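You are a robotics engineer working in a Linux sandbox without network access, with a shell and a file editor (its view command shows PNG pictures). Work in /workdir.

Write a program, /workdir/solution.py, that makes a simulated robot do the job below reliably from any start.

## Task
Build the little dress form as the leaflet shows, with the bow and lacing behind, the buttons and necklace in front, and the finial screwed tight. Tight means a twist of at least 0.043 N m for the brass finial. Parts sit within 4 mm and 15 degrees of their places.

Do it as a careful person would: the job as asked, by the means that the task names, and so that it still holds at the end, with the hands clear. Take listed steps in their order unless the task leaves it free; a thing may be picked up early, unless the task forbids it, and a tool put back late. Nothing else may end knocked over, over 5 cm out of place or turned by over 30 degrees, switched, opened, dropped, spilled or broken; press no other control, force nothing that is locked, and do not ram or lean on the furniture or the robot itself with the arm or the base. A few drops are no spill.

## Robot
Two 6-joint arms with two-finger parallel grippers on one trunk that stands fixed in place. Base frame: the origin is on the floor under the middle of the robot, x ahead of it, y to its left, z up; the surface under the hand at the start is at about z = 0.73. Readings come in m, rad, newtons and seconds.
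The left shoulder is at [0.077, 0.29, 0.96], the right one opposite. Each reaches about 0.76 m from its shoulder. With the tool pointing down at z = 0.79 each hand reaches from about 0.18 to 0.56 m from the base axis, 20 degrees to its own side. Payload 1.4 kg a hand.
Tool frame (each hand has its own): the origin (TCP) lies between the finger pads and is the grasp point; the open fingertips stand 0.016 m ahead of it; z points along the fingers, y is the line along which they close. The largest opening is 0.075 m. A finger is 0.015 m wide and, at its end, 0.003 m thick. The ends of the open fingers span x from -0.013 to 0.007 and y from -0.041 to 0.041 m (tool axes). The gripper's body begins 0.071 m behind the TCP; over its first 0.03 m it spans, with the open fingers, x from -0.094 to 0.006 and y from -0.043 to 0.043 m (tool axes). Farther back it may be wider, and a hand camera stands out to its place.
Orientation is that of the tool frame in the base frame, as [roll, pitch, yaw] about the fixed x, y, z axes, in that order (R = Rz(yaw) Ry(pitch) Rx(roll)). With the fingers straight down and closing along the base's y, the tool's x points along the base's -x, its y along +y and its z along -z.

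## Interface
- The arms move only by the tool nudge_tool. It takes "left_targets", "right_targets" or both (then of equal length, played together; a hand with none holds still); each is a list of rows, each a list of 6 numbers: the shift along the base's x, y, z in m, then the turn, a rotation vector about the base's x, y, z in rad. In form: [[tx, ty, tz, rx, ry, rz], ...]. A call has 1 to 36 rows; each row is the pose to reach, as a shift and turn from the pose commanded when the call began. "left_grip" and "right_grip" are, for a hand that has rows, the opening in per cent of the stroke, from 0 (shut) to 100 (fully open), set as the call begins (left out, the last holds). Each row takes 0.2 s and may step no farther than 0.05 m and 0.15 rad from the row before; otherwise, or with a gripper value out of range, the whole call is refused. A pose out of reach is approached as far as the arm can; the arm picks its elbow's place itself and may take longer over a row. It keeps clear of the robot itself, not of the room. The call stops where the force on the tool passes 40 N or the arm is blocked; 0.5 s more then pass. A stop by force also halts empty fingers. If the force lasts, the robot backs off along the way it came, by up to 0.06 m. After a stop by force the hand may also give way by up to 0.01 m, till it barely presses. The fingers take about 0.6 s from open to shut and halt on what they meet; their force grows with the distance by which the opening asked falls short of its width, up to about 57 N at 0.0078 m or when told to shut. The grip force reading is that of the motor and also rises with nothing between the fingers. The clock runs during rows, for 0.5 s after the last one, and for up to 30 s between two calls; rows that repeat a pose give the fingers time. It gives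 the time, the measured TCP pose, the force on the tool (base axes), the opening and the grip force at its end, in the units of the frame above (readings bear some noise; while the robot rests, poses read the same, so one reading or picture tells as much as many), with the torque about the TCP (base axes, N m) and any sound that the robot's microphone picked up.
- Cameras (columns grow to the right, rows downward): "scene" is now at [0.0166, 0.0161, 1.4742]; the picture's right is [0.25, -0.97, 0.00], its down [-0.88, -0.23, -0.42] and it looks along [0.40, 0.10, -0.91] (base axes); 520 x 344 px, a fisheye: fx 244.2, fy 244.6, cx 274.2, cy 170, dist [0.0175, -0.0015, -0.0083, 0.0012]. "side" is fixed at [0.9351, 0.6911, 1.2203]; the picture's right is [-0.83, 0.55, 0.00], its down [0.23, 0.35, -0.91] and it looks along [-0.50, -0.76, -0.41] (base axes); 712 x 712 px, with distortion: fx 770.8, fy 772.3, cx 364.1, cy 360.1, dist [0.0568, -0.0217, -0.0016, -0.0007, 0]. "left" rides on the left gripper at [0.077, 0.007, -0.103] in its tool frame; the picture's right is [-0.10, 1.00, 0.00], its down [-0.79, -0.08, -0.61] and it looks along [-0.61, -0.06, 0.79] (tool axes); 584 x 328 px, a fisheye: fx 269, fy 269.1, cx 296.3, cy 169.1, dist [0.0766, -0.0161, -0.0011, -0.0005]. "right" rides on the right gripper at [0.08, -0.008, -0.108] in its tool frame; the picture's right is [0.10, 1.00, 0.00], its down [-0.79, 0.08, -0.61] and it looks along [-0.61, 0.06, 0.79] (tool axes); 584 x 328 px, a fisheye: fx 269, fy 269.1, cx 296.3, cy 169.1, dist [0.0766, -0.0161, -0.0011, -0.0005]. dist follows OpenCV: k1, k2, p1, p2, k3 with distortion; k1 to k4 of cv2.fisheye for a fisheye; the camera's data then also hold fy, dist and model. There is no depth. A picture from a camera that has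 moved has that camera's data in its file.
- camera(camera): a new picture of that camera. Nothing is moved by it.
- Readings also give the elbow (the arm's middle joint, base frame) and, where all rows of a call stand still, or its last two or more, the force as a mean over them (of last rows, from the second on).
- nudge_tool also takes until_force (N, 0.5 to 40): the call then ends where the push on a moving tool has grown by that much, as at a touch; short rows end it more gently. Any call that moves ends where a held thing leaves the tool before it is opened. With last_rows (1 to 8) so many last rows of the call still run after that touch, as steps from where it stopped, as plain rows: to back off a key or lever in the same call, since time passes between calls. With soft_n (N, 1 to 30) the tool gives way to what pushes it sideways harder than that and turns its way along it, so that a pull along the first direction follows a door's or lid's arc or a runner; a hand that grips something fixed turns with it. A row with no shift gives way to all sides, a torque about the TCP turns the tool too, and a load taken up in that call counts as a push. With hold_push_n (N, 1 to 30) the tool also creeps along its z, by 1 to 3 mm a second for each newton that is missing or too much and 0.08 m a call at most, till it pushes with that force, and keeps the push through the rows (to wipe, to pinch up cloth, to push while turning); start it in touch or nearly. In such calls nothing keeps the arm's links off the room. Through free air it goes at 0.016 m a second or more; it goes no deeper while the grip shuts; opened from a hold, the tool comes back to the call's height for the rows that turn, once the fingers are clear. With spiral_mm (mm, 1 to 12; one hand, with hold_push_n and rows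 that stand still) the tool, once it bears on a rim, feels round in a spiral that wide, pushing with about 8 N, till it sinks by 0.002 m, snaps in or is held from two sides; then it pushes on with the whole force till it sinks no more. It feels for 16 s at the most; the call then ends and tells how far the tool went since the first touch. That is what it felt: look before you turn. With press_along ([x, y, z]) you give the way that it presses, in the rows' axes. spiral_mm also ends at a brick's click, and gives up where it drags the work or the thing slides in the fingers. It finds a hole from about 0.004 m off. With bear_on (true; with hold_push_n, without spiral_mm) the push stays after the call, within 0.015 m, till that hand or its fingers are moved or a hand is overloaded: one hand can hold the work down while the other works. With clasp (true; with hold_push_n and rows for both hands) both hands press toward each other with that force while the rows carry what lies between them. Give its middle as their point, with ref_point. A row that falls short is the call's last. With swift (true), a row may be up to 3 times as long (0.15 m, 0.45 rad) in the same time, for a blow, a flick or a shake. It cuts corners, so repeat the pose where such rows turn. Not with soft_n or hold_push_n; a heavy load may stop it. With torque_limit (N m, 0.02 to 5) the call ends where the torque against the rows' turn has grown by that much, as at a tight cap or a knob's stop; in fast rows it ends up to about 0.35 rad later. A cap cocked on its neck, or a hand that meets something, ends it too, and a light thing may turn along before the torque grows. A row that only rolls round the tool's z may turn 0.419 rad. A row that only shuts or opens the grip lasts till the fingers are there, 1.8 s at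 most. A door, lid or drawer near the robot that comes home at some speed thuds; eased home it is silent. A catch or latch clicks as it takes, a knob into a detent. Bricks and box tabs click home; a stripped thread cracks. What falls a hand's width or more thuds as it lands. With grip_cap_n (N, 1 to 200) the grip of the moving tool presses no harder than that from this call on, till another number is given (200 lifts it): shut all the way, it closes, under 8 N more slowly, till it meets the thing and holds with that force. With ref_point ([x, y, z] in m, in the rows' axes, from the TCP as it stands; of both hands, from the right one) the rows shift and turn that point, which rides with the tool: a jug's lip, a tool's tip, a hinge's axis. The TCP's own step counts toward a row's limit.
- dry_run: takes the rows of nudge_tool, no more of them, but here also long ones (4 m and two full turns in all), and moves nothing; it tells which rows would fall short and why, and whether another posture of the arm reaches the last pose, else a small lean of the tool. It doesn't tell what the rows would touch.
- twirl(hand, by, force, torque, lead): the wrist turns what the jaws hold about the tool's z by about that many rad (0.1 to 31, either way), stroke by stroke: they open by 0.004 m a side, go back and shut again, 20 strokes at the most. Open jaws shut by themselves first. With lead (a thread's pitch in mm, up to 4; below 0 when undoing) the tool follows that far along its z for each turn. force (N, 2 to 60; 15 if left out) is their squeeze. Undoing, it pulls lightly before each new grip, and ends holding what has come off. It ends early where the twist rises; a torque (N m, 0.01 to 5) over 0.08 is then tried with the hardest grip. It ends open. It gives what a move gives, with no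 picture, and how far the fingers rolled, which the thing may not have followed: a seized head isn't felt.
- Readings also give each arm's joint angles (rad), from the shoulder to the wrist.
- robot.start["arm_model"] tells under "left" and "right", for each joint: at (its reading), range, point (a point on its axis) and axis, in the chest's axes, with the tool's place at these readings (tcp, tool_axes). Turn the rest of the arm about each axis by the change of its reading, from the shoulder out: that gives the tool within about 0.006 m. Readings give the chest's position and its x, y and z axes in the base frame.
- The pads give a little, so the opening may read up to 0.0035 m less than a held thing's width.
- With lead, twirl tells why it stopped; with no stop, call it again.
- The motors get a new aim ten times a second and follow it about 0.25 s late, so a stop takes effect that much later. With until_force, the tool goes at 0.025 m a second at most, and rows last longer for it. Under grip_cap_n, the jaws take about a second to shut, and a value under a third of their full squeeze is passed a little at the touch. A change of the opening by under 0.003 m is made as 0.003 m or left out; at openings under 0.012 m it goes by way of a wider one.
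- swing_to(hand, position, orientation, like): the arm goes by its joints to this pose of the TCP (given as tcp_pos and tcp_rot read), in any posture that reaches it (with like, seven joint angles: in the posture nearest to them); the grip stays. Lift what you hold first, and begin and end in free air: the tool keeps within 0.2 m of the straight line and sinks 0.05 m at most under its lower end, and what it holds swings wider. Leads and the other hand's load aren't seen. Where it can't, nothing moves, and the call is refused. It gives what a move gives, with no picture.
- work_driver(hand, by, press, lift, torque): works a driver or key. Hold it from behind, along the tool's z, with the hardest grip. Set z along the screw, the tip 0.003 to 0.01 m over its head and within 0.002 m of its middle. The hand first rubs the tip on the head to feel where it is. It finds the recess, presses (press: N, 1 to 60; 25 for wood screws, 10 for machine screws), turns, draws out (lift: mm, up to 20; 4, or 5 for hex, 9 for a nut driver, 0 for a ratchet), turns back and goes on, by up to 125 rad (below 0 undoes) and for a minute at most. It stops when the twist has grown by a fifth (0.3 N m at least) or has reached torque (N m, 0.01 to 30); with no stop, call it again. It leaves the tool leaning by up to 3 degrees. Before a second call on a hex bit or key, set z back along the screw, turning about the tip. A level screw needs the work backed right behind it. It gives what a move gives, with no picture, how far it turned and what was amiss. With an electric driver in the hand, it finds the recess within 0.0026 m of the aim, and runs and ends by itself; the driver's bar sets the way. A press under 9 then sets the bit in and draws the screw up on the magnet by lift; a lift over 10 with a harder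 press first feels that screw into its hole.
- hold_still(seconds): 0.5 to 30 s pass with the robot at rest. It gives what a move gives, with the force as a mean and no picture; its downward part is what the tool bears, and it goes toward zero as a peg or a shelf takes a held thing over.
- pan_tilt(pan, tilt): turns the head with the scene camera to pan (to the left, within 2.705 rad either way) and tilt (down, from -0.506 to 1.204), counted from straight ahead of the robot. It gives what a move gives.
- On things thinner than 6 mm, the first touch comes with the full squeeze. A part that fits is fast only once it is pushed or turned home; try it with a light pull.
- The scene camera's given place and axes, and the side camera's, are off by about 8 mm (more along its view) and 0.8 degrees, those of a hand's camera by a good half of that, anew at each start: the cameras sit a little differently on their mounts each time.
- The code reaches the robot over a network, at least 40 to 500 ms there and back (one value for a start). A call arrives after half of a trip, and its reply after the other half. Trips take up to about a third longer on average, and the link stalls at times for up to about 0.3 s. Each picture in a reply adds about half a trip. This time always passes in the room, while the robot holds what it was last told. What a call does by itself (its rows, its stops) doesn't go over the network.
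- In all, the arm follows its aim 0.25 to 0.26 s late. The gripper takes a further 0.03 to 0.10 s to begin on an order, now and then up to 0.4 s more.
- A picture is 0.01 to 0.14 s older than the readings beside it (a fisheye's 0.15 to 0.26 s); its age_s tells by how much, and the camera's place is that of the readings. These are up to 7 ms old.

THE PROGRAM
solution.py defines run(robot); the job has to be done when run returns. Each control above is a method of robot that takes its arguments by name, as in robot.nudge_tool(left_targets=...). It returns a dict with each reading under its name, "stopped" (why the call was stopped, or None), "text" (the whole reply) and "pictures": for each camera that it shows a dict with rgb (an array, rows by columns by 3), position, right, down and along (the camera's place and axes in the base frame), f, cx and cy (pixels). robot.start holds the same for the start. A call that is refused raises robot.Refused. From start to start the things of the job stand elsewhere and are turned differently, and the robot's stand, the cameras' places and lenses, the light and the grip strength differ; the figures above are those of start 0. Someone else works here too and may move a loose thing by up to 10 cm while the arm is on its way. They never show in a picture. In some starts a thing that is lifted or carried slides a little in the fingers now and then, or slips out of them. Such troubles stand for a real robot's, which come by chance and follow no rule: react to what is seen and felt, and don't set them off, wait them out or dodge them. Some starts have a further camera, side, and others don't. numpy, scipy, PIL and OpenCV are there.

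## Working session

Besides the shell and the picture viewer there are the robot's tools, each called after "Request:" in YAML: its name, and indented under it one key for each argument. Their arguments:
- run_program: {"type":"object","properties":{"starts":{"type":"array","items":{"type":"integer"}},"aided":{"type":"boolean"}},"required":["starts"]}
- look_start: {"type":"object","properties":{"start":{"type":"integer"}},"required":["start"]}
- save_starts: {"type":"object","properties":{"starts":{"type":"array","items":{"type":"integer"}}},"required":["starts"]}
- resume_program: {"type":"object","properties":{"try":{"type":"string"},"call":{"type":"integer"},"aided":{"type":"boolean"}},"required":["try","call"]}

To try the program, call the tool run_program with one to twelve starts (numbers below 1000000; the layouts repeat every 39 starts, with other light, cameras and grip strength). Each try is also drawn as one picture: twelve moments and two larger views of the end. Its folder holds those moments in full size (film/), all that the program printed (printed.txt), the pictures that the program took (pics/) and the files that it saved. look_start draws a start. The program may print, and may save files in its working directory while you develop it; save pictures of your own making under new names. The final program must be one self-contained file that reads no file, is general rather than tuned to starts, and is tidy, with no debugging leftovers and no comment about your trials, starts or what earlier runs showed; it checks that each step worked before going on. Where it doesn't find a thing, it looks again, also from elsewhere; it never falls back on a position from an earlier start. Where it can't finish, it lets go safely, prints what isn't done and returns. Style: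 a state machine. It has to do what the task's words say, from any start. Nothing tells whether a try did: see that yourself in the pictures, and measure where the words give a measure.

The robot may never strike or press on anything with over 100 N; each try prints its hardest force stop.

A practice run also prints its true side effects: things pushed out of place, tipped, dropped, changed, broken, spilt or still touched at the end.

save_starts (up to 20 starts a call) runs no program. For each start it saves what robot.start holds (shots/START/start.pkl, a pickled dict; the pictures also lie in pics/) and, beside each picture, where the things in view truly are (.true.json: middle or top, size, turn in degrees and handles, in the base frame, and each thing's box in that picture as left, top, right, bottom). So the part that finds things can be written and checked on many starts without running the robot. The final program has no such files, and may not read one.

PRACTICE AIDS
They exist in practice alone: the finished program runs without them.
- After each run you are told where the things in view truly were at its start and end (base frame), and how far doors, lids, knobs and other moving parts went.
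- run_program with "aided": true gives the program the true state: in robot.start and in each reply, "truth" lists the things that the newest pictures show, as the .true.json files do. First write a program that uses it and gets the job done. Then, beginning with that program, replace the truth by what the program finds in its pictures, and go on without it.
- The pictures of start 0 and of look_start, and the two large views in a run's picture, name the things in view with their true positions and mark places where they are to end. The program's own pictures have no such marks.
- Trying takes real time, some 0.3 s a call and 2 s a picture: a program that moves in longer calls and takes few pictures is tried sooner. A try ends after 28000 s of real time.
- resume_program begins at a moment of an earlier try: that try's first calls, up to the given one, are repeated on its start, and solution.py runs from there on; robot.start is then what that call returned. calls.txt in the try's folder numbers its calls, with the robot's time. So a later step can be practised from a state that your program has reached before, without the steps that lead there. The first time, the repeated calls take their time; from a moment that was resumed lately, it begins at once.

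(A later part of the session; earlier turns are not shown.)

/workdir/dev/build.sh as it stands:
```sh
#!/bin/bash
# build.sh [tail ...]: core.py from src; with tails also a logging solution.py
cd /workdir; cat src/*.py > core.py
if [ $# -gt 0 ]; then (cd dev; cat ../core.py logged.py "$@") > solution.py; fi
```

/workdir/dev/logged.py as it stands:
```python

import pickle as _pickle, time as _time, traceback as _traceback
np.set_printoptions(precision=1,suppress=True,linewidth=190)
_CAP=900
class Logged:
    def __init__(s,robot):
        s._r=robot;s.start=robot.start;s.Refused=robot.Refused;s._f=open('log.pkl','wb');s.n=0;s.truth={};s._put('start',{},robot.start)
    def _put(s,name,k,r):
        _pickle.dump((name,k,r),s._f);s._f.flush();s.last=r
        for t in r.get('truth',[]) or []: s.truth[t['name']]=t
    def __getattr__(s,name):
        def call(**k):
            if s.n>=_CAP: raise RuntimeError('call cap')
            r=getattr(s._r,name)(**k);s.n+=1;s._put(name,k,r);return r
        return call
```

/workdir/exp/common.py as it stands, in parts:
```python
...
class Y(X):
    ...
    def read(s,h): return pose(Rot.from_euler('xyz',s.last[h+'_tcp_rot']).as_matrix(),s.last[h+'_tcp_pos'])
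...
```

```bash
cd /workdir/runs/043_start221; sed -n 1,70p notes.txt | cut -c1-200; grep -c "STATE screw" notes.txt; grep "twist\|STATE [^s]" notes.txt | tail -22 | cut -c1-160
```

```text
[0 t522 c1] STATE decide 
[0 t522 c5] STATE fetch finial right ease 0.08 tilt 45 skew -30 seat
[1 t530 c5] travel r off [ 0.3 -0.2 -0.2  0.3  0.1  0.1]
[2 t530 c5] look r rig:0.98/0.91/106 boa:0.46/0.18/89 fin:0.92/0.68/81 || 
[3 t533 c5] glide r miss [-0.1  0.9  2. ] [ 0.1 -0.1 -0. ]
[4 t533 c5] look r rig:0.99/0.92/106 boa:0.18/0.03/85 fin:0.91/0.70/83 || 
[5 t534 c5] glide r miss [-0.   0.2  0.6] [ 0.  -0.1 -0.1]
[6 t534 c5] look r rig:0.99/0.94/106 boa:0.05/0.01/80 fin:0.82/0.61/85 || 
[7 t536 c5] glide r miss [ 0.1 -0.6 -0.2] [ 0.1 -0.3 -0.2]
[8 t536 c6] look r rig:0.99/0.94/106 boa:0.05/0.01/80 fin:0.85/0.58/87 || 
[9 t538 c6] grip r 14 -> 16.9
[10 t538 c6] grip r 0 -> 16.6
[11 t540 c6] glide r miss [-0.3 -0.5 -2.1] [-0.2  0.1  0.1]
[12 t540 c6] look r boa:0.43/0.15/84 fin:0.84/0.62/50 || 
[12 t540 c6] STATE fit 
[13 t546 c6] travel l off [ 0.2  0.5 -0.3  0.1 -0.2 -0.3]
[14 t551 c6] travel r off [-0.  -0.2  0.5 -0.3  0.4  0.4]
[15 t556 c6] travel l off [-0.  -0.5  0.6 -0.2  0.4  0. ]
[15 t556 c6] watch True
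[16 t556 c6] look r boa:0.99/0.95/63 bus:0.94/0.68/45 nec:0.89/0.74/95 fin:0.89/0.69/52 || 
[17 t556 c7] look l lef:0.98/0.91/109 boa:1.00/0.99/27 bus:0.94/0.62/82 nec:0.92/0.82/73 fin:0.94/0.71/26 || 
[18 t558 c7] glide r miss [-0.2 -0.7 -2.2] [-0.4  0.3  0. ]
[19 t558 c7] look r boa:0.99/0.95/55 cor:0.88/0.56/42 bus:0.95/0.65/91 nec:0.95/0.73/93 fin:0.83/0.56/51 || 
[20 t558 c7] look l lef:0.98/0.91/109 boa:1.00/0.99/27 bus:0.95/0.64/82 nec:0.93/0.82/73 fin:0.93/0.71/27 || 
[21 t560 c7] glide r miss [-0.2 -0.6 -1.3] [-0.2 -0.  -0. ]
[22 t560 c7] look r boa:0.99/0.94/53 cor:0.85/0.55/43 bus:0.93/0.64/89 nec:0.95/0.78/90 fin:0.85/0.61/52 || 
[23 t560 c8] look l lef:0.98/0.91/109 boa:1.00/0.99/27 bus:0.93/0.61/82 nec:0.93/0.83/73 fin:0.90/0.73/25 || 
[24 t563 c8] glide r miss [0.8 0.8 2.5] [ 0.5 -0.3  0.2]
[25 t563 c8] look r boa:0.98/0.96/51 cor:0.92/0.59/28 bus:0.93/0.63/78 nec:0.94/0.74/94 fin:0.87/0.63/50 || 
[26 t563 c8] look l lef:0.98/0.91/109 boa:1.00/0.99/27 bus:0.93/0.60/82 nec:0.91/0.82/73 fin:0.92/0.71/28 || 
[27 t565 c8] glide r miss [-0.2 -0.3 -1. ] [-0.1  0.3  0.1]
[28 t565 c9] look r boa:0.98/0.95/51 cor:0.86/0.57/40 bus:0.95/0.65/90 nec:0.94/0.78/94 fin:0.88/0.65/52 || 
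[29 t565 c9] look l lef:0.98/0.92/109 boa:1.00/0.99/27 bus:0.93/0.62/82 nec:0.92/0.82/74 fin:0.91/0.70/28 || 
[30 t567 c9] glide r miss [-1.2  0.4 -0.4] [ 0.2 -0.1 -0.1]
[31 t567 c9] look r boa:0.98/0.96/50 cor:0.89/0.60/37 bus:0.93/0.65/85 nec:0.94/0.81/92 fin:0.89/0.64/52 || 
[32 t567 c9] look l lef:0.98/0.92/109 boa:1.00/0.99/27 bus:0.92/0.61/82 nec:0.92/0.80/74 fin:0.87/0.70/28 || 
[33 t570 c9] glide r miss [0.2 0.6 2.4] [ 0.3 -0.1 -0.2]
[34 t571 c10] glide r miss [0.7 0.5 0.6] [-0.1  0.1  0.2]
[35 t574 c10] travel l off [ 0.1  0.5 -0.3  0.2 -0.1  0.3]
[35 t574 c10] watch True
[35 t574 c10] STATE screw 
[36 t577 c10] glide r miss [0.7 0.  0. ] [0.2 0.1 0.4]
[37 t578 c10] grip r 30 -> 29.5
[38 t581 c10] glide r miss [0.6 0.3 0.3] [0.3 0.  0. ]
[39 t581 c10] look l lef:0.97/0.90/109 boa:0.90/0.79/119 || 
[39 t581 c10] twist [ 0.   0.  -1.1 -3.7 -3.2 -3.2 -7.1 -5.5] wind 1.6 thread 5.6 [] 
[40 t584 c10] glide r miss [ 1.1 -0.2  0.6] [ 0.  -0.2  0. ]
[40 t584 c10] STATE take_finial 
[41 t588 c10] travel r off [ 0.3  0.3 -0.2 -0.1 -0.2  0.1]
[42 t592 c10] travel l off [-0.  -0.3  0.6 -0.7  0.2  0.4]
[43 t596 c11] travel r off [ 0.  -0.4  0.3 -0.2  0.4  0.3]
[43 t596 c11] watch True
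[44 t596 c11] look l lef:0.99/0.91/108 bus:0.99/0.89/14 nec:0.96/0.61/80 fin:0.93/0.69/84 || 
[45 t596 c11] look r rig:0.98/0.92/109 boa:0.71/0.47/129 hip:0.88/0.66/46 cor:0.99/0.87/58 bus:0.92/0.62/46 || 
[46 t599 c11] glide l miss [-0.6  0.2 -0.9] [ 0.1 -0.1 -0.1]
[47 t599 c11] look l lef:0.99/0.92/108 bus:0.96/0.68/60 nec:0.97/0.79/59 fin:0.93/0.65/71 || 
[48 t599 c11] look r rig:0.98/0.92/109 boa:0.72/0.50/129 hip:0.85/0.66/46 cor:0.97/0.85/59 bus:0.95/0.68/46 || 
[49 t601 c11] glide l miss [-0.6  0.1  1.2] [ 0.1  0.2 -0.2]
[50 t601 c11] look l lef:0.99/0.92/108 cor:0.95/0.69/37 bus:0.96/0.69/86 nec:0.96/0.79/61 fin:0.94/0.66/68 || 
[51 t603 c11] glide l miss [-0.1 -0.3  0.4] [-0.1 -0.  -0.1]
[52 t603 c12] look l lef:0.99/0.91/108 cor:0.91/0.76/42 bus:0.96/0.73/89 nec:0.97/0.83/62 fin:0.93/0.66/68 || 
[53 t604 c12] grip l 14 -> 16.6
[54 t605 c12] grip l 0 -> 16.2
[54 t605 c12] STATE screw 
[55 t609 c12] glide l miss [-0.2 -1.2 -0.4] [ 0.  -0.1  0.1]
[56 t611 c12] grip l 30 -> 29.3
[57 t615 c12] glide l miss [ 0.  -0.3 -0.5] [ 0.1  0.1 -0.4]
[58 t615 c12] look r rig:0.99/0.93/109 boa:0.73/0.55/129 || 
[58 t615 c12] twist [-0.2 -0.2 -5.3 -5.4 -8.2 -6.9 -3.5 -5.5] wind 3.6 thread 4.8 [] 
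[59 t615 c12] look l lef:0.99/0.90/108 cor:0.96/0.70/44 bus:0.95/0.70/85 nec:0.97/0.82/60 fin:0.92/0.59/68 || 
23
[189 t834 c23] twist [-5.  -5.  -5.3 -5.4 -7.1 -7.4 -4.5 -5.5] wind 5.2 thread 0.0 [] 
[196 t841 c24] twist [-5.  -5.  -5.4 -5.5 -6.4 -6.9 -3.8 -5.5] wind 5.3 thread -0.1 [] 
[198 t843 c24] twist [-5.1 -5.1 -5.4 -5.4 -6.5 -7.  -5.  -5.3] wind 5.3 thread -0.1 [] 
[200 t846 c24] twist [-5.1 -5.1 -5.5 -5.2 -6.9 -6.9 -4.6 -5.3] wind 5.3 thread -0.1 [] 
[203 t852 c25] twist [-5.1 -5.1 -5.3 -5.4 -7.2 -7.4 -4.6 -5.5] wind 5.3 thread -0.1 [] 
[208 t857 c25] twist [-5.1 -5.1 -5.4 -5.5 -7.7 -6.6 -4.1 -5.5] wind 5.3 thread -0.2 [] 
[210 t860 c25] twist [-5.2 -5.2 -5.5 -5.4 -7.2 -7.3 -4.5 -5.3] wind 5.3 thread -0.2 [] 
[212 t862 c26] twist [-5.2 -5.2 -5.5 -5.3 -7.3 -7.  -4.7 -5.3] wind 5.3 thread -0.2 [] 
[215 t868 c26] twist [-5.3 -5.3 -5.4 -5.4 -6.7 -7.2 -4.4 -5.5] wind 5.3 thread -0.2 [] 
[222 t875 c27] twist [-5.3 -5.3 -5.4 -5.4 -6.7 -7.  -4.4 -5.5] wind 5.4 thread -0.6 [] 
[224 t878 c27] twist [-6.7 -6.7 -5.5 -5.8 -6.8 -5.6 -4.6 -5.4] wind 6.0 thread -0.6 [] 
[226 t880 c28] twist [-8.7 -8.7 -7.2 -6.9 -5.9 -5.7 -5.4 -6. ] wind 7.6 thread -0.6 [] 
[228 t882 c28] twist [-8.8 -8.8 -7.  -7.4 -5.1 -5.9 -6.  -7.6] wind 7.7 thread -0.6 [] 
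[232 t889 c28] twist [-6.6 -6.6 -5.4 -5.5 -6.6 -6.9 -4.9 -5.5] wind 5.8 thread -0.6 [] 
[239 t896 c29] twist [-10.2 -10.2  -8.2  -8.5  -5.7  -5.6  -5.8  -5.5] wind 9.0 thread -0.8 [] 
[241 t898 c29] twist [-11.4 -11.4  -8.7  -8.9  -8.8  -9.4  -9.7  -9. ] wind 9.7 thread -0.8 [] 
[245 t904 c30] twist [-6.9 -6.9 -5.6 -5.4 -6.8 -7.1 -5.  -5.5] wind 6.0 thread -0.8 [] 
[246 t906 c30] STATE inspect 
[249 t909 c30] twist [-6.8 -6.8 -5.7 -5.5 -7.9 -8.7 -3.8 -5.5] wind 6.0 thread -0.8 [] 
[268 t935 c32] STATE inspect 
[271 t939 c33] twist [-2.8 -2.8  4.8  0.  -4.8  3.8  3.1 -5.5] wind -0.7 thread -0.9 [] 
[272 t939 c33] STATE finish 
```

View /workdir/runs/043_start221/film.png

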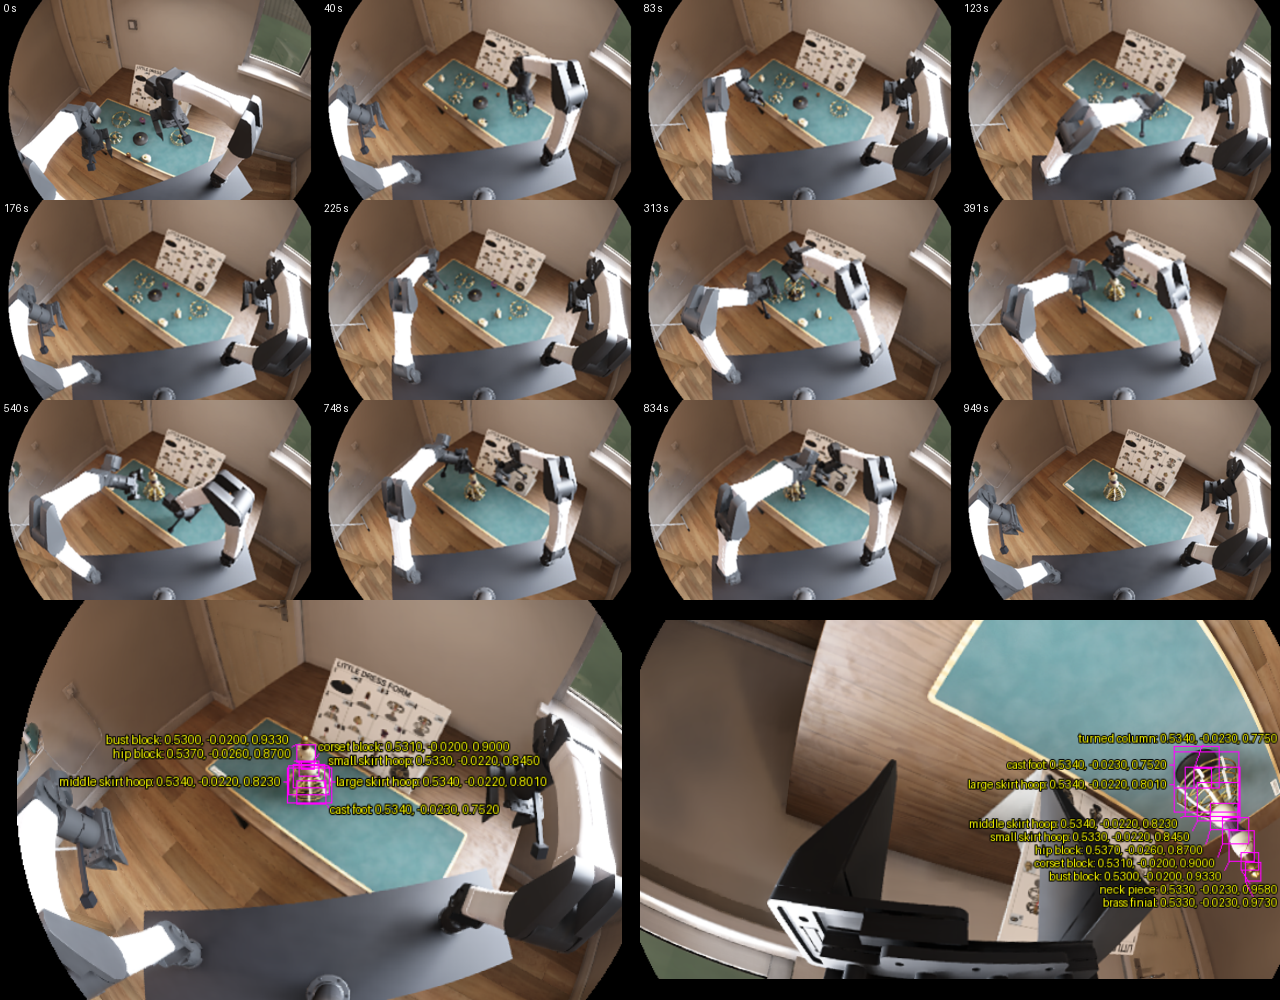

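```bash
cd /workdir/runs; grep -B14 -A22 "STATE recover" 042_start217/notes.txt | cut -c1-190; echo ======; grep -B8 -A6 "STATE recover" 042_start222/notes.txt | cut -c1-190; echo =====; grep -B12 -A22 "STATE recover" 042_start249/notes.txt | cut -c1-190
```

```text
[297 t453 c45] look l boa:0.67/0.35/76 cor:0.80/0.47/59 bus:0.86/0.57/131 nec:0.94/0.58/58 || 
[298 t453 c45] look r rig:0.96/0.89/109 boa:0.84/0.61/87 cor:0.88/0.66/68 bus:0.91/0.74/83 nec:0.94/0.82/27 || 
[299 t456 c45] glide l miss [-1.   0.1 -1.3] [-0.1  0.1 -0.2]
[300 t456 c45] look l boa:0.55/0.30/77 hip:0.79/0.38/13 cor:0.82/0.51/59 bus:0.86/0.61/130 nec:0.92/0.55/58 || 
[301 t456 c45] look r rig:0.95/0.88/109 boa:0.84/0.61/88 cor:0.90/0.68/68 bus:0.89/0.76/83 nec:0.95/0.70/31 || 
[302 t458 c45] glide l miss [ 0.5 -1.5  1.6] [-0.1 -0.3 -0.1]
[303 t458 c46] look l boa:0.68/0.35/77 hip:0.74/0.31/12 cor:0.80/0.53/56 bus:0.85/0.56/138 nec:0.96/0.81/59 || 
[304 t458 c46] look r rig:0.96/0.89/109 boa:0.83/0.60/88 cor:0.87/0.66/69 bus:0.92/0.75/83 nec:0.97/0.76/33 || 
[305 t460 c46] glide l miss [-0.3  0.1  0.2] [ 0.2  0.  -0.1]
[306 t460 c46] look l boa:0.68/0.35/78 hip:0.86/0.35/16 cor:0.79/0.45/58 bus:0.87/0.57/133 nec:0.96/0.75/60 || 
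[307 t460 c46] look r rig:0.95/0.89/109 boa:0.84/0.61/88 cor:0.91/0.70/69 bus:0.93/0.77/83 nec:0.87/0.64/28 || 
[308 t462 c46] glide l miss [-0.1  0.8 -1. ] [ 0.2  0.2 -0. ]
[309 t462 c46] look l boa:0.67/0.36/78 hip:0.93/0.48/15 cor:0.80/0.54/59 bus:0.87/0.59/130 nec:0.93/0.54/58 || 
[310 t462 c47] look r rig:0.96/0.89/109 boa:0.84/0.61/88 cor:0.90/0.69/70 bus:0.93/0.78/83 nec:0.91/0.73/34 || 
[310 t462 c47] STATE recover the neck can't be lined up @line_up:2409 < fit:2432 < fit:2838 < g:2957
[311 t466 c47] glide l miss [ 0.  -0.3 -0.5] [-0.1 -0.  -0.1]
[312 t469 c47] travel r off [-0.2 -0.3  0.5 -0.6 -0.   0.1]
[312 t469 c47] STATE decide 
[312 t469 c47] STATE fit 
[313 t474 c47] travel l off [ 0.1 -0.1 -0.   0.6  0.1  0.2]
[314 t478 c47] travel r off [ 0.  -0.3 -0.   0.8  0.1 -0.3]
[314 t478 c47] watch True
[315 t478 c47] look l nec:0.86/0.63/58 || 
[316 t478 c47] socket -2.4162750141481526 0.58724713
[317 t484 c47] travel l off [ 0.2  0.1  0.2 -0.4  0.1 -0.3]
[318 t487 c47] travel r off [-0.1  0.4 -1.2  0.8 -0.1 -0.1]
[318 t487 c47] watch True
[319 t487 c48] look l boa:0.98/0.93/63 bus:0.82/0.40/106 nec:0.91/0.75/58 || 
[320 t487 c48] look r rig:0.99/0.94/109 boa:0.69/0.47/40 cor:0.93/0.68/64 bus:0.95/0.71/82 nec:0.97/0.78/24 || 
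[321 t490 c48] glide l miss [-0.1  0.1  1.3] [ 0.3 -0.1 -0. ]
[322 t490 c48] look l boa:0.99/0.88/70 hip:0.94/0.47/9 cor:0.83/0.52/53 bus:0.85/0.52/134 nec:0.91/0.68/57 || 
[323 t490 c48] look r rig:1.00/0.95/109 boa:0.69/0.47/40 cor:0.93/0.69/64 bus:0.96/0.74/82 nec:0.95/0.82/24 || 
[324 t492 c48] glide l miss [-0.1  1.1 -2. ] [ 0.3 -0.  -0. ]
[325 t492 c48] look l boa:0.99/0.92/73 hip:0.91/0.43/20 cor:0.86/0.52/61 bus:0.86/0.53/125 nec:0.94/0.72/59 || 
[326 t492 c49] look r rig:0.99/0.95/109 boa:0.69/0.47/40 cor:0.92/0.67/64 bus:0.97/0.74/82 nec:0.98/0.76/21 || 
[327 t494 c49] glide l miss [0.3 0.2 1.1] [-0.2 -0.1 -0.1]
[328 t494 c49] look l boa:0.99/0.93/71 cor:0.89/0.52/56 bus:0.85/0.53/133 nec:0.89/0.70/58 || 
======
[28 t56 c17] found foo:0.69 col:0.76 lar:0.72 mid:0.66 sma:0.64 hip:0.67 cor:0.69 bus:0.76 nec:0.76 fin:0.49
[28 t56 c18] STATE decide 
[28 t56 c24] STATE fetch finial left ease 0.17 tilt 17 skew -0 spot [288.2  17. ] lean 90
[29 t81 c24] travel r off [-0.1  0.1 -0.2  0.2 -0.   0.1]
[30 t88 c24] travel l off [-0.  -0.  -0.3  0.6  0.3 -0. ]
[31 t88 c24] look l lef:0.96/0.80/106 boa:0.70/0.52/68 fin:0.77/0.46/71 || 
[32 t90 c24] glide l miss [-0.7 -0.6 -0.8] [-0.   0.1 -0.1]
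[33 t90 c24] look l lef:0.93/0.72/106 boa:0.69/0.55/58 fin:0.65/0.39/79 || 
[33 t90 c24] STATE recover the finial lies otherwise than was thought @reach_for:2239 < pick:2263 < fetch:2814 < g:2957
[34 t93 c24] glide l miss [ 0.2 -0.5 -1. ] [ 0.  -0.1 -0.1]
[35 t99 c24] travel l off [ 0.2 -0.   0.   0.  -0.1  0.1]
[35 t99 c24] STATE decide 
[35 t99 c29] STATE fetch finial right ease 0.08 tilt 18 skew 0 spot [385.5  48.6] lean 110
[36 t111 c29] travel r off [ 0.  -0.2  0.3 -0.2  0.1  0.4]
[37 t111 c29] look r rig:0.99/0.85/108 boa:0.89/0.71/52 fin:0.84/0.41/75 || 
--
[50 t130 c30] glide r miss [ 0.3 -0.1 -0. ] [-0.   0.  -0.1]
[51 t132 c30] grip r 40 -> 40.6
[52 t133 c30] glide r miss [ 0.7  0.1 -1.7] [-0.1  0.   0.1]
[53 t133 c31] look r rig:0.96/0.82/108 boa:0.96/0.94/57 fin:0.66/0.34/77 || 
[53 t133 c31] STATE decide 
[53 t133 c37] STATE fetch finial right ease 0.31 tilt 36 skew 0 spot [ 315.6 -240.5] lean 90
[54 t146 c37] travel r off [-0.1  0.1 -0.2  0.2 -0.2 -0.1]
[55 t146 c38] look r rig:0.99/0.93/108 boa:0.30/0.17/128 fin:0.59/0.27/79 || 
[55 t146 c38] STATE recover the finial lies otherwise than was thought @reach_for:2239 < pick:2263 < fetch:2814 < g:2957
[56 t152 c38] travel r off [ 0.6  0.1 -0.1 -0.1  0.4  0.9]
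[56 t152 c38] STATE decide 
[56 t152 c39] STATE fetch finial left ease 0.33 tilt 46 skew 0 spot [380.9  70.6] lean 21
[57 t157 c39] travel l off [ 0.1 -0.1 -0.1  0.1  0.2  0.2]
[58 t157 c39] look l lef:0.94/0.77/106 boa:0.27/0.15/134 fin:0.82/0.47/69 || 
[59 t160 c39] glide l miss [-0.9  0.5 -0.2] [-0.1 -0.2  0.2]
=====
[303 t491 c44] look l lef:0.98/0.90/108 boa:0.97/0.95/33 cor:0.94/0.76/64 bus:0.90/0.65/89 nec:0.89/0.64/23 || 
[304 t494 c44] glide r miss [-0.4 -0.7  0.9] [0. 0. 0.]
[305 t495 c44] glide r miss [-0.6 -0.3  0.9] [-0.   0.2  0.1]
[306 t497 c44] grip r 41 -> 41.8
[307 t499 c44] glide r miss [ 0.2 -0.1  0.4] [ 0. -0. -0.]
[308 t499 c44] look r rig:0.97/0.76/108 boa:0.99/0.91/117 cor:0.83/0.58/50 bus:0.96/0.66/80 nec:0.99/0.84/98 || 
[309 t499 c45] look l lef:0.97/0.90/108 boa:0.97/0.95/33 cor:0.92/0.70/64 bus:0.95/0.66/66 nec:0.99/0.89/60 || 
[309 t499 c45] STATE decide 
[309 t499 c45] STATE fetch finial right ease 1.00 tilt 30 skew -15 seat
[310 t505 c45] travel l off [ 0.4 -0.1  0.2 -0.3 -0.  -0. ]
[311 t510 c45] travel r off [-0.  -0.2  0.1 -0.1  0.1 -0.3]
[312 t510 c45] look r rig:0.99/0.93/109 boa:0.79/0.51/159 mid:0.68/0.39/166 sma:0.66/0.42/116 fin:0.10/0.02/75 || 
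[312 t510 c45] STATE recover the finial isn't where it was expected @confirm:2142 < reach_for:2240 < pick:2263 < fetch:2814 < g:2957
[313 t513 c45] glide r miss [-1.5  0.1 -1.5] [-0.   0.2  0. ]
[314 t518 c45] travel r off [ 0.1  0.   0.  -0.1  0.4  0.6]
[314 t518 c45] STATE decide 
[314 t518 c45] STATE search 
[315 t523 c45] travel l off [ 0.1 -0.1 -0.   0.4  0.1  0.3]
[317 t527 c45] travel l off [-0.  -0.1  0.3 -0.2 -0.1 -0.3]
[319 t531 c46] travel l off [ 0.3  0.2 -0.2 -0.1  0.3  0.7]
[320 t536 c46] travel r off [-0.1 -0.2  0.1 -0.1  0.1 -0.2]
[322 t541 c46] travel r off [-0.   0.3 -0.1  0.   0.2  0.3]
[323 t541 c47] found fin:0.61
[323 t541 c48] STATE decide 
[323 t541 c48] STATE fetch finial right ease 1.00 tilt 30 skew -15 seat
[324 t547 c48] travel r off [ 0.  -0.3  0.4 -0.2  0.1  0.1]
[325 t547 c48] look r rig:0.99/0.87/109 boa:0.88/0.72/75 mid:0.81/0.48/96 sma:0.96/0.71/23 fin:0.94/0.75/71 || 
[326 t550 c48] glide r miss [0.1 0.2 1.2] [ 0.3 -0.1  0.1]
[327 t550 c48] look r rig:0.97/0.81/109 boa:0.89/0.79/67 lar:0.75/0.41/115 mid:0.88/0.49/51 fin:0.94/0.75/82 || 
[328 t552 c48] glide r miss [0.6 0.7 1.3] [ 0.2 -0.3  0.2]
[329 t552 c48] look r rig:0.97/0.78/109 boa:0.85/0.73/64 lar:0.76/0.45/87 mid:0.79/0.36/21 fin:0.93/0.68/88 || 
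[330 t554 c48] glide r miss [-0.7  0.6  0.6] [ 0.1 -0.1  0.3]
[331 t554 c49] look r rig:0.95/0.76/109 boa:0.87/0.73/63 lar:0.77/0.45/90 mid:0.60/0.28/22 fin:0.92/0.69/88 || 
[332 t556 c49] grip r 14 -> 16.8
[333 t557 c49] grip r 0 -> 16.5
```

```bash
cd /workdir; bash dev/build.sh; cp core.py solution.py; diff /tmp/core_before_sweeps.py solution.py; awk 'length>120' solution.py | wc -l; python3 - <<'EOF'
import ast,re,collections
s=open('/workdir/solution.py').read();t=ast.parse(s)
words=collections.Counter(re.findall(r'[A-Za-z_]\w*',s))
names=set()
for n in ast.walk(t):
    if isinstance(n,(ast.FunctionDef,ast.ClassDef)): names.add(n.name)
    if isinstance(n,ast.Name) and isinstance(n.ctx,ast.Store): names.add(n.id)
    if isinstance(n,ast.alias): names.add(n.asname or n.name)
print('once:',[n for n in names if words[n]==1])
EOF
grep -n -i "open(\|pickle\|truth\|debug\|trial run\|start [0-9]\|TODO" solution.py; sed -n 1,22p solution.py; md5sum solution.py
```

```text
1737,1738c1737,1738
< # Over how many round steps the hand has to be able to turn a part at its seat.
< SWEEP_STEPS = {"neck": 7, "finial": 8}
---
> # Over how many round steps the hand should be able to turn a part at its seat; fewer cost ease.
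> SWEEPS = {"neck": {6: 1.0, 4: 0.11, 2: 0.07}, "finial": {7: 1.0, 6: 0.12, 4: 0.1, 3: 0.085, 2: 0.07}}
1856c1856,1862
< def grasp_ease(belief, hand, hold, frames, wanted=True, sweep=1):
---
> def arc_ease(name, ease):
>     """From the ease at each turn (first axis), that of each of a part's sweeps, clockwise from there."""
>     return np.array([share * np.min([np.roll(ease, k, 0) for k in range(steps + 1)], 0)
>                      for steps, share in SWEEPS.get(name, {0: 1.0}).items()])
> 
> 
> def grasp_ease(belief, hand, hold, frames, wanted=True):
1862d1867
<     table = ndimage.minimum_filter1d(table, sweep, axis=-2, mode="wrap")
1900c1905,1907
<     return grasp_ease(future, hand, STANDING[name], seat_of(future, name), sweep=SWEEP_STEPS.get(name, 1))[0]
---
>     hold = STANDING[name]
>     tools = seat_of(future, name) @ hold.turns[:, None] @ hold.grasps
>     return arc_ease(name, ease_of(future, hand, hold, tools)).max((0, 1))
1961c1968,1969
<         there = grasp_ease(future, hand, STANDING[name], spots, seat > 0.5 * seat.max())[0]
---
>         wanted = seat > (0.0 if name in SWEEPS else 0.5 * seat.max())
>         there = grasp_ease(future, hand, STANDING[name], spots, wanted)[0]
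1999c2007,2008
<     spots, worth = spots[worth > 2 * EASY_ENOUGH], worth[worth > 2 * EASY_ENOUGH]
---
>     good = worth > min(2 * EASY_ENOUGH, 0.6 * worth.max(initial=0))
>     spots, worth = spots[good], worth[good]
2361c2370
<         ease = np.min([np.roll(ease, steps) for steps in range(SWEEP_STEPS[name])], 0)
---
>         ease = arc_ease(name, ease).max(0)
2494c2503
< CAREFUL_TURN = 35 * DEG
---
> CAREFUL_TURN, WIDE_SWEEP = 35 * DEG, 80 * DEG
2506,2507c2515
<         belief, steps = rig.belief, SWEEP_STEPS["finial"]
<         self.span = (steps - 1) * ROUND_STEP
---
>         belief, spans = rig.belief, ROUND_STEP * np.array(list(SWEEPS["finial"]))
2510c2518,2520
<             self.grasp = invert(shift(belief.place("finial")[:3, 3])) @ belief.place(hand)
---
>             self.grasp = invert(self.axis(False)) @ belief.place(hand)
>             ease = arc_ease("finial", ease_of(belief, hand, FINIAL, self.axis(False) @ FINIAL.turns @ self.grasp))
>             self.span = spans[ease[:, 0] > 0].max(initial=spans.min())
2512c2522
<         options = []
---
>         options, grasps = [], FINIAL.turns[:, None] @ FINIAL.grasps
2514,2518c2524,2527
<             grasps = FINIAL.turns[:, None] @ FINIAL.grasps
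<             ease = ease_of(belief, hand, FINIAL, self.axis(False) @ grasps)
<             ease = np.min([np.roll(ease, k, 0) for k in range(steps)], 0)
<             options.append((ease.max(), hand, grasps.reshape(-1, 4, 4)[ease.argmax()]))
<         ease, self.hand, self.grasp = max(options, key=lambda option: option[0])
---
>             tables = arc_ease("finial", ease_of(belief, hand, FINIAL, self.axis(False) @ grasps))
>             options += [(ease.max(), hand, span, grasps.reshape(-1, 4, 4)[ease.argmax()])
>                         for span, ease in zip(spans, tables) if span > WIDE_SWEEP]
>         ease, self.hand, self.span, self.grasp = max(options, key=lambda option: option[0])
2853a2863,2865
>         if self.sweep.span < WIDE_SWEEP:
>             self.sweep.leave()
>             return self.take_finial
0
once: ['__len__']
"""Builds the little dress form with two arms and their hand cameras.

The program keeps one Gaussian belief over the errors of both arms and the poses of the
board and of all parts.  Every picture corrects it by the edges of the parts' known shapes.
A planner picks hand, grasp and path on that belief, and a state machine (class Builder)
takes the steps of the leaflet, checking each of them before it goes on.
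"""
import copy
from collections import namedtuple
from itertools import takewhile

import cv2
import numpy as np
from scipy import ndimage
from scipy.sparse import csgraph
from scipy.spatial.transform import Rotation

cv2.setNumThreads(1)

MM = 0.001
DEG = np.pi / 180
UP = np.array([0.0, 0.0, 1.0])
e26bbc3a4533bfcf7799046dc66a6db5  solution.py
```

Request:
run_program:
  starts: [300,301,302,303,304,305]

```text
start 300: the program ran to its end; ended at 822 s after 570 calls; force stops 0; side effects: none; picture: runs/044_start300/film.png
truly, at the start (base frame, m): cast foot middle [0.405, -0.068, 0.752], turned -90.0 degrees; turned column middle [0.311, 0.082, 0.759], turned -119.0 degrees; large skirt hoop middle [0.476, 0.126, 0.755], turned -75.0 degrees; middle skirt hoop middle [0.506, -0.285, 0.755], turned 155.0 degrees; small skirt hoop middle [0.29, -0.086, 0.755], turned -95.0 degrees; hip block middle [0.372, -0.248, 0.758], turned 3.0 degrees; corset block middle [0.518, -0.022, 0.76], turned -115.0 degrees; bust block middle [0.339, 0.268, 0.761], turned 8.0 degrees; neck piece middle [0.515, -0.124, 0.752], turned -80.0 degrees; brass finial middle [0.257, 0.098, 0.738], turned -156.0 degrees; teal project board middle [0.435, -0.068, 0.734], turned -90.0 degrees; dress form leaflet middle [0.728, 0.008, 0.863], turned -92.0 degrees
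truly, at the end (base frame, m): cast foot middle [0.406, -0.068, 0.752], turned -91.0 degrees; turned column middle [0.406, -0.068, 0.775], turned 174.0 degrees; large skirt hoop middle [0.406, -0.068, 0.801], turned 179.0 degrees; middle skirt hoop middle [0.406, -0.068, 0.823], turned 93.0 degrees; small skirt hoop middle [0.405, -0.068, 0.845], turned -87.0 degrees; hip block middle [0.41, -0.068, 0.87], turned -86.0 degrees; corset block middle [0.402, -0.068, 0.9], turned -87.0 degrees; bust block middle [0.402, -0.069, 0.933], turned -85.0 degrees; neck piece middle [0.405, -0.068, 0.958], turned -176.0 degrees; brass finial middle [0.405, -0.068, 0.973], turned -88.0 degrees
The dress form is built.

start 301: the program ran to its end; ended at 948 s after 586 calls; force stops 0; side effects: none; picture: runs/044_start301/film.png
truly, at the start (base frame, m): cast foot middle [0.474, 0.021, 0.752], turned -135.0 degrees; turned column middle [0.354, 0.129, 0.751], turned -155.0 degrees; large skirt hoop middle [0.661, 0.109, 0.755], turned -120.0 degrees; middle skirt hoop middle [0.38, -0.2, 0.755], turned 142.0 degrees; small skirt hoop middle [0.538, 0.241, 0.755], turned 48.0 degrees; hip block middle [0.324, -0.057, 0.758], turned 137.0 degrees; corset block middle [0.421, -0.069, 0.76], turned -87.0 degrees; bust block middle [0.659, 0.303, 0.761], turned 150.0 degrees; neck piece middle [0.477, -0.164, 0.752], turned 46.0 degrees; brass finial middle [0.44, 0.134, 0.748], turned 106.0 degrees; teal project board middle [0.495, 0.0, 0.734], turned -135.0 degrees; dress form leaflet middle [0.708, -0.17, 0.863], turned -135.0 degrees
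truly, at the end (base frame, m): cast foot middle [0.474, 0.021, 0.752], turned -136.0 degrees; turned column middle [0.474, 0.021, 0.775], turned 131.0 degrees; large skirt hoop middle [0.474, 0.022, 0.801], turned -138.0 degrees; middle skirt hoop middle [0.474, 0.022, 0.823], turned -133.0 degrees; small skirt hoop middle [0.473, 0.022, 0.845], turned 47.0 degrees; hip block middle [0.477, 0.018, 0.87], turned -133.0 degrees; corset block middle [0.471, 0.024, 0.9], turned -137.0 degrees; bust block middle [0.47, 0.024, 0.933], turned -132.0 degrees; neck piece middle [0.473, 0.022, 0.958], turned 46.0 degrees; brass finial middle [0.473, 0.022, 0.973], turned -71.0 degrees
The dress form is built.

start 302: the program ran to its end; ended at 815 s after 592 calls; force stops 0; side effects: none; picture: runs/044_start302/film.png
truly, at the start (base frame, m): cast foot middle [0.403, -0.05, 0.752], turned -135.0 degrees; turned column middle [0.359, 0.015, 0.759], turned -133.0 degrees; large skirt hoop middle [0.59, 0.039, 0.755], turned -120.0 degrees; middle skirt hoop middle [0.334, -0.26, 0.755], turned 128.0 degrees; small skirt hoop middle [0.433, 0.136, 0.755], turned -89.0 degrees; hip block middle [0.299, 0.058, 0.755], turned 27.0 degrees; corset block middle [0.515, -0.096, 0.76], turned -160.0 degrees; bust block middle [0.552, 0.222, 0.761], turned 21.0 degrees; neck piece middle [0.442, -0.166, 0.752], turned -125.0 degrees; brass finial middle [0.389, 0.056, 0.75], turned -135.0 degrees; teal project board middle [0.424, -0.071, 0.734], turned -135.0 degrees; dress form leaflet middle [0.631, -0.257, 0.863], turned -134.0 degrees
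truly, at the end (base frame, m): cast foot middle [0.403, -0.05, 0.752], turned -135.0 degrees; turned column middle [0.403, -0.05, 0.775], turned -51.0 degrees; large skirt hoop middle [0.403, -0.05, 0.801], turned -146.0 degrees; middle skirt hoop middle [0.403, -0.05, 0.823], turned 36.0 degrees; small skirt hoop middle [0.403, -0.05, 0.845], turned -49.0 degrees; hip block middle [0.407, -0.053, 0.87], turned -139.0 degrees; corset block middle [0.401, -0.047, 0.9], turned -136.0 degrees; bust block middle [0.401, -0.046, 0.933], turned -131.0 degrees; neck piece middle [0.404, -0.049, 0.958], turned -133.0 degrees; brass finial middle [0.404, -0.049, 0.973], turned 57.0 degrees
The dress form is built.

start 303: the program ran to its end; ended at 880 s after 580 calls; force stops 0; side effects: none; picture: runs/044_start303/film.png
truly, at the start (base frame, m): cast foot middle [0.368, -0.085, 0.752], turned -135.0 degrees; turned column middle [0.202, -0.084, 0.759], turned 26.0 degrees; large skirt hoop middle [0.555, 0.003, 0.755], turned -120.0 degrees; middle skirt hoop middle [0.314, -0.297, 0.755], turned 63.0 degrees; small skirt hoop middle [0.428, 0.067, 0.755], turned -105.0 degrees; hip block middle [0.248, -0.171, 0.758], turned 5.0 degrees; corset block middle [0.48, -0.132, 0.76], turned -160.0 degrees; bust block middle [0.574, 0.18, 0.761], turned 45.0 degrees; neck piece middle [0.407, -0.202, 0.752], turned -125.0 degrees; brass finial middle [0.314, 0.022, 0.748], turned -169.0 degrees; teal project board middle [0.389, -0.106, 0.734], turned -135.0 degrees; dress form leaflet middle [0.58, -0.297, 0.863], turned -135.0 degrees
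truly, at the end (base frame, m): cast foot middle [0.368, -0.085, 0.752], turned -136.0 degrees; turned column middle [0.368, -0.085, 0.775], turned 40.0 degrees; large skirt hoop middle [0.368, -0.085, 0.801], turned 131.0 degrees; middle skirt hoop middle [0.368, -0.085, 0.823], turned -44.0 degrees; small skirt hoop middle [0.368, -0.085, 0.845], turned -44.0 degrees; hip block middle [0.371, -0.089, 0.87], turned -134.0 degrees; corset block middle [0.366, -0.084, 0.9], turned -135.0 degrees; bust block middle [0.366, -0.083, 0.933], turned -133.0 degrees; neck piece middle [0.368, -0.086, 0.958], turned -136.0 degrees; brass finial middle [0.368, -0.086, 0.973], turned -151.0 degrees; dress form leaflet middle [0.58, -0.297, 0.863], turned -135.0 degrees; teal project board middle [0.389, -0.106, 0.734], turned -135.0 degrees
Setback: the small hoop isn't where it was expected.
The dress form is built.

start 304: the program ran to its end; ended at 859 s after 550 calls; force stops 0; side effects: none; picture: runs/044_start304/film.png
truly, at the start (base frame, m): cast foot middle [0.446, -0.067, 0.752], turned -134.0 degrees; turned column middle [0.3, -0.152, 0.759], turned -97.0 degrees; large skirt hoop middle [0.632, 0.024, 0.755], turned -119.0 degrees; middle skirt hoop middle [0.386, -0.254, 0.755], turned 119.0 degrees; small skirt hoop middle [0.53, 0.178, 0.755], turned -176.0 degrees; hip block middle [0.353, -0.021, 0.758], turned -104.0 degrees; corset block middle [0.559, -0.112, 0.76], turned -159.0 degrees; bust block middle [0.65, 0.225, 0.761], turned 89.0 degrees; neck piece middle [0.362, -0.104, 0.752], turned 47.0 degrees; brass finial middle [0.409, 0.011, 0.748], turned -63.0 degrees; teal project board middle [0.467, -0.088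, 0.734], turned -134.0 degrees; dress form leaflet middle [0.65, -0.297, 0.863], turned -135.0 degrees
truly, at the end (base frame, m): cast foot middle [0.446, -0.067, 0.752], turned -135.0 degrees; turned column middle [0.446, -0.067, 0.775], turned -48.0 degrees; large skirt hoop middle [0.446, -0.067, 0.801], turned -138.0 degrees; middle skirt hoop middle [0.446, -0.067, 0.823], turned 47.0 degrees; small skirt hoop middle [0.446, -0.067, 0.845], turned 137.0 degrees; hip block middle [0.45, -0.071, 0.87], turned -134.0 degrees; corset block middle [0.444, -0.065, 0.9], turned -137.0 degrees; bust block middle [0.444, -0.065, 0.933], turned -132.0 degrees; neck piece middle [0.446, -0.067, 0.958], turned 45.0 degrees; brass finial middle [0.446, -0.067, 0.973], turned -75.0 degrees
The dress form is built.

start 305: the program ran to its end; ended at 980 s after 568 calls; force stops 0; side effects: none; picture: runs/044_start305/film.png
truly, at the start (base frame, m): cast foot middle [0.403, -0.05, 0.752], turned -135.0 degrees; turned column middle [0.25, 0.025, 0.751], turned -83.0 degrees; large skirt hoop middle [0.59, 0.039, 0.755], turned -120.0 degrees; middle skirt hoop middle [0.322, -0.272, 0.755], turned 111.0 degrees; small skirt hoop middle [0.463, 0.102, 0.755], turned -105.0 degrees; hip block middle [0.231, -0.137, 0.758], turned 25.0 degrees; corset block middle [0.515, -0.096, 0.76], turned -160.0 degrees; bust block middle [0.538, 0.188, 0.761], turned 57.0 degrees; neck piece middle [0.441, -0.231, 0.752], turned 110.0 degrees; brass finial middle [0.374, 0.025, 0.748], turned 8.0 degrees; teal project board middle [0.424, -0.071, 0.734], turned -135.0 degrees; dress form leaflet middle [0.605, -0.277, 0.863], turned -134.0 degrees
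truly, at the end (base frame, m): cast foot middle [0.403, -0.049, 0.752], turned -135.0 degrees; turned column middle [0.403, -0.049, 0.775], turned 129.0 degrees; large skirt hoop middle [0.403, -0.05, 0.801], turned -138.0 degrees; middle skirt hoop middle [0.403, -0.049, 0.823], turned -134.0 degrees; small skirt hoop middle [0.403, -0.049, 0.845], turned -45.0 degrees; hip block middle [0.407, -0.052, 0.87], turned -133.0 degrees; corset block middle [0.401, -0.047, 0.9], turned -134.0 degrees; bust block middle [0.4, -0.047, 0.933], turned -132.0 degrees; neck piece middle [0.403, -0.05, 0.958], turned 135.0 degrees; brass finial middle [0.403, -0.05, 0.973], turned -90.0 degrees
Setback: the small hoop isn't where it was expected.
The dress form is built.
```

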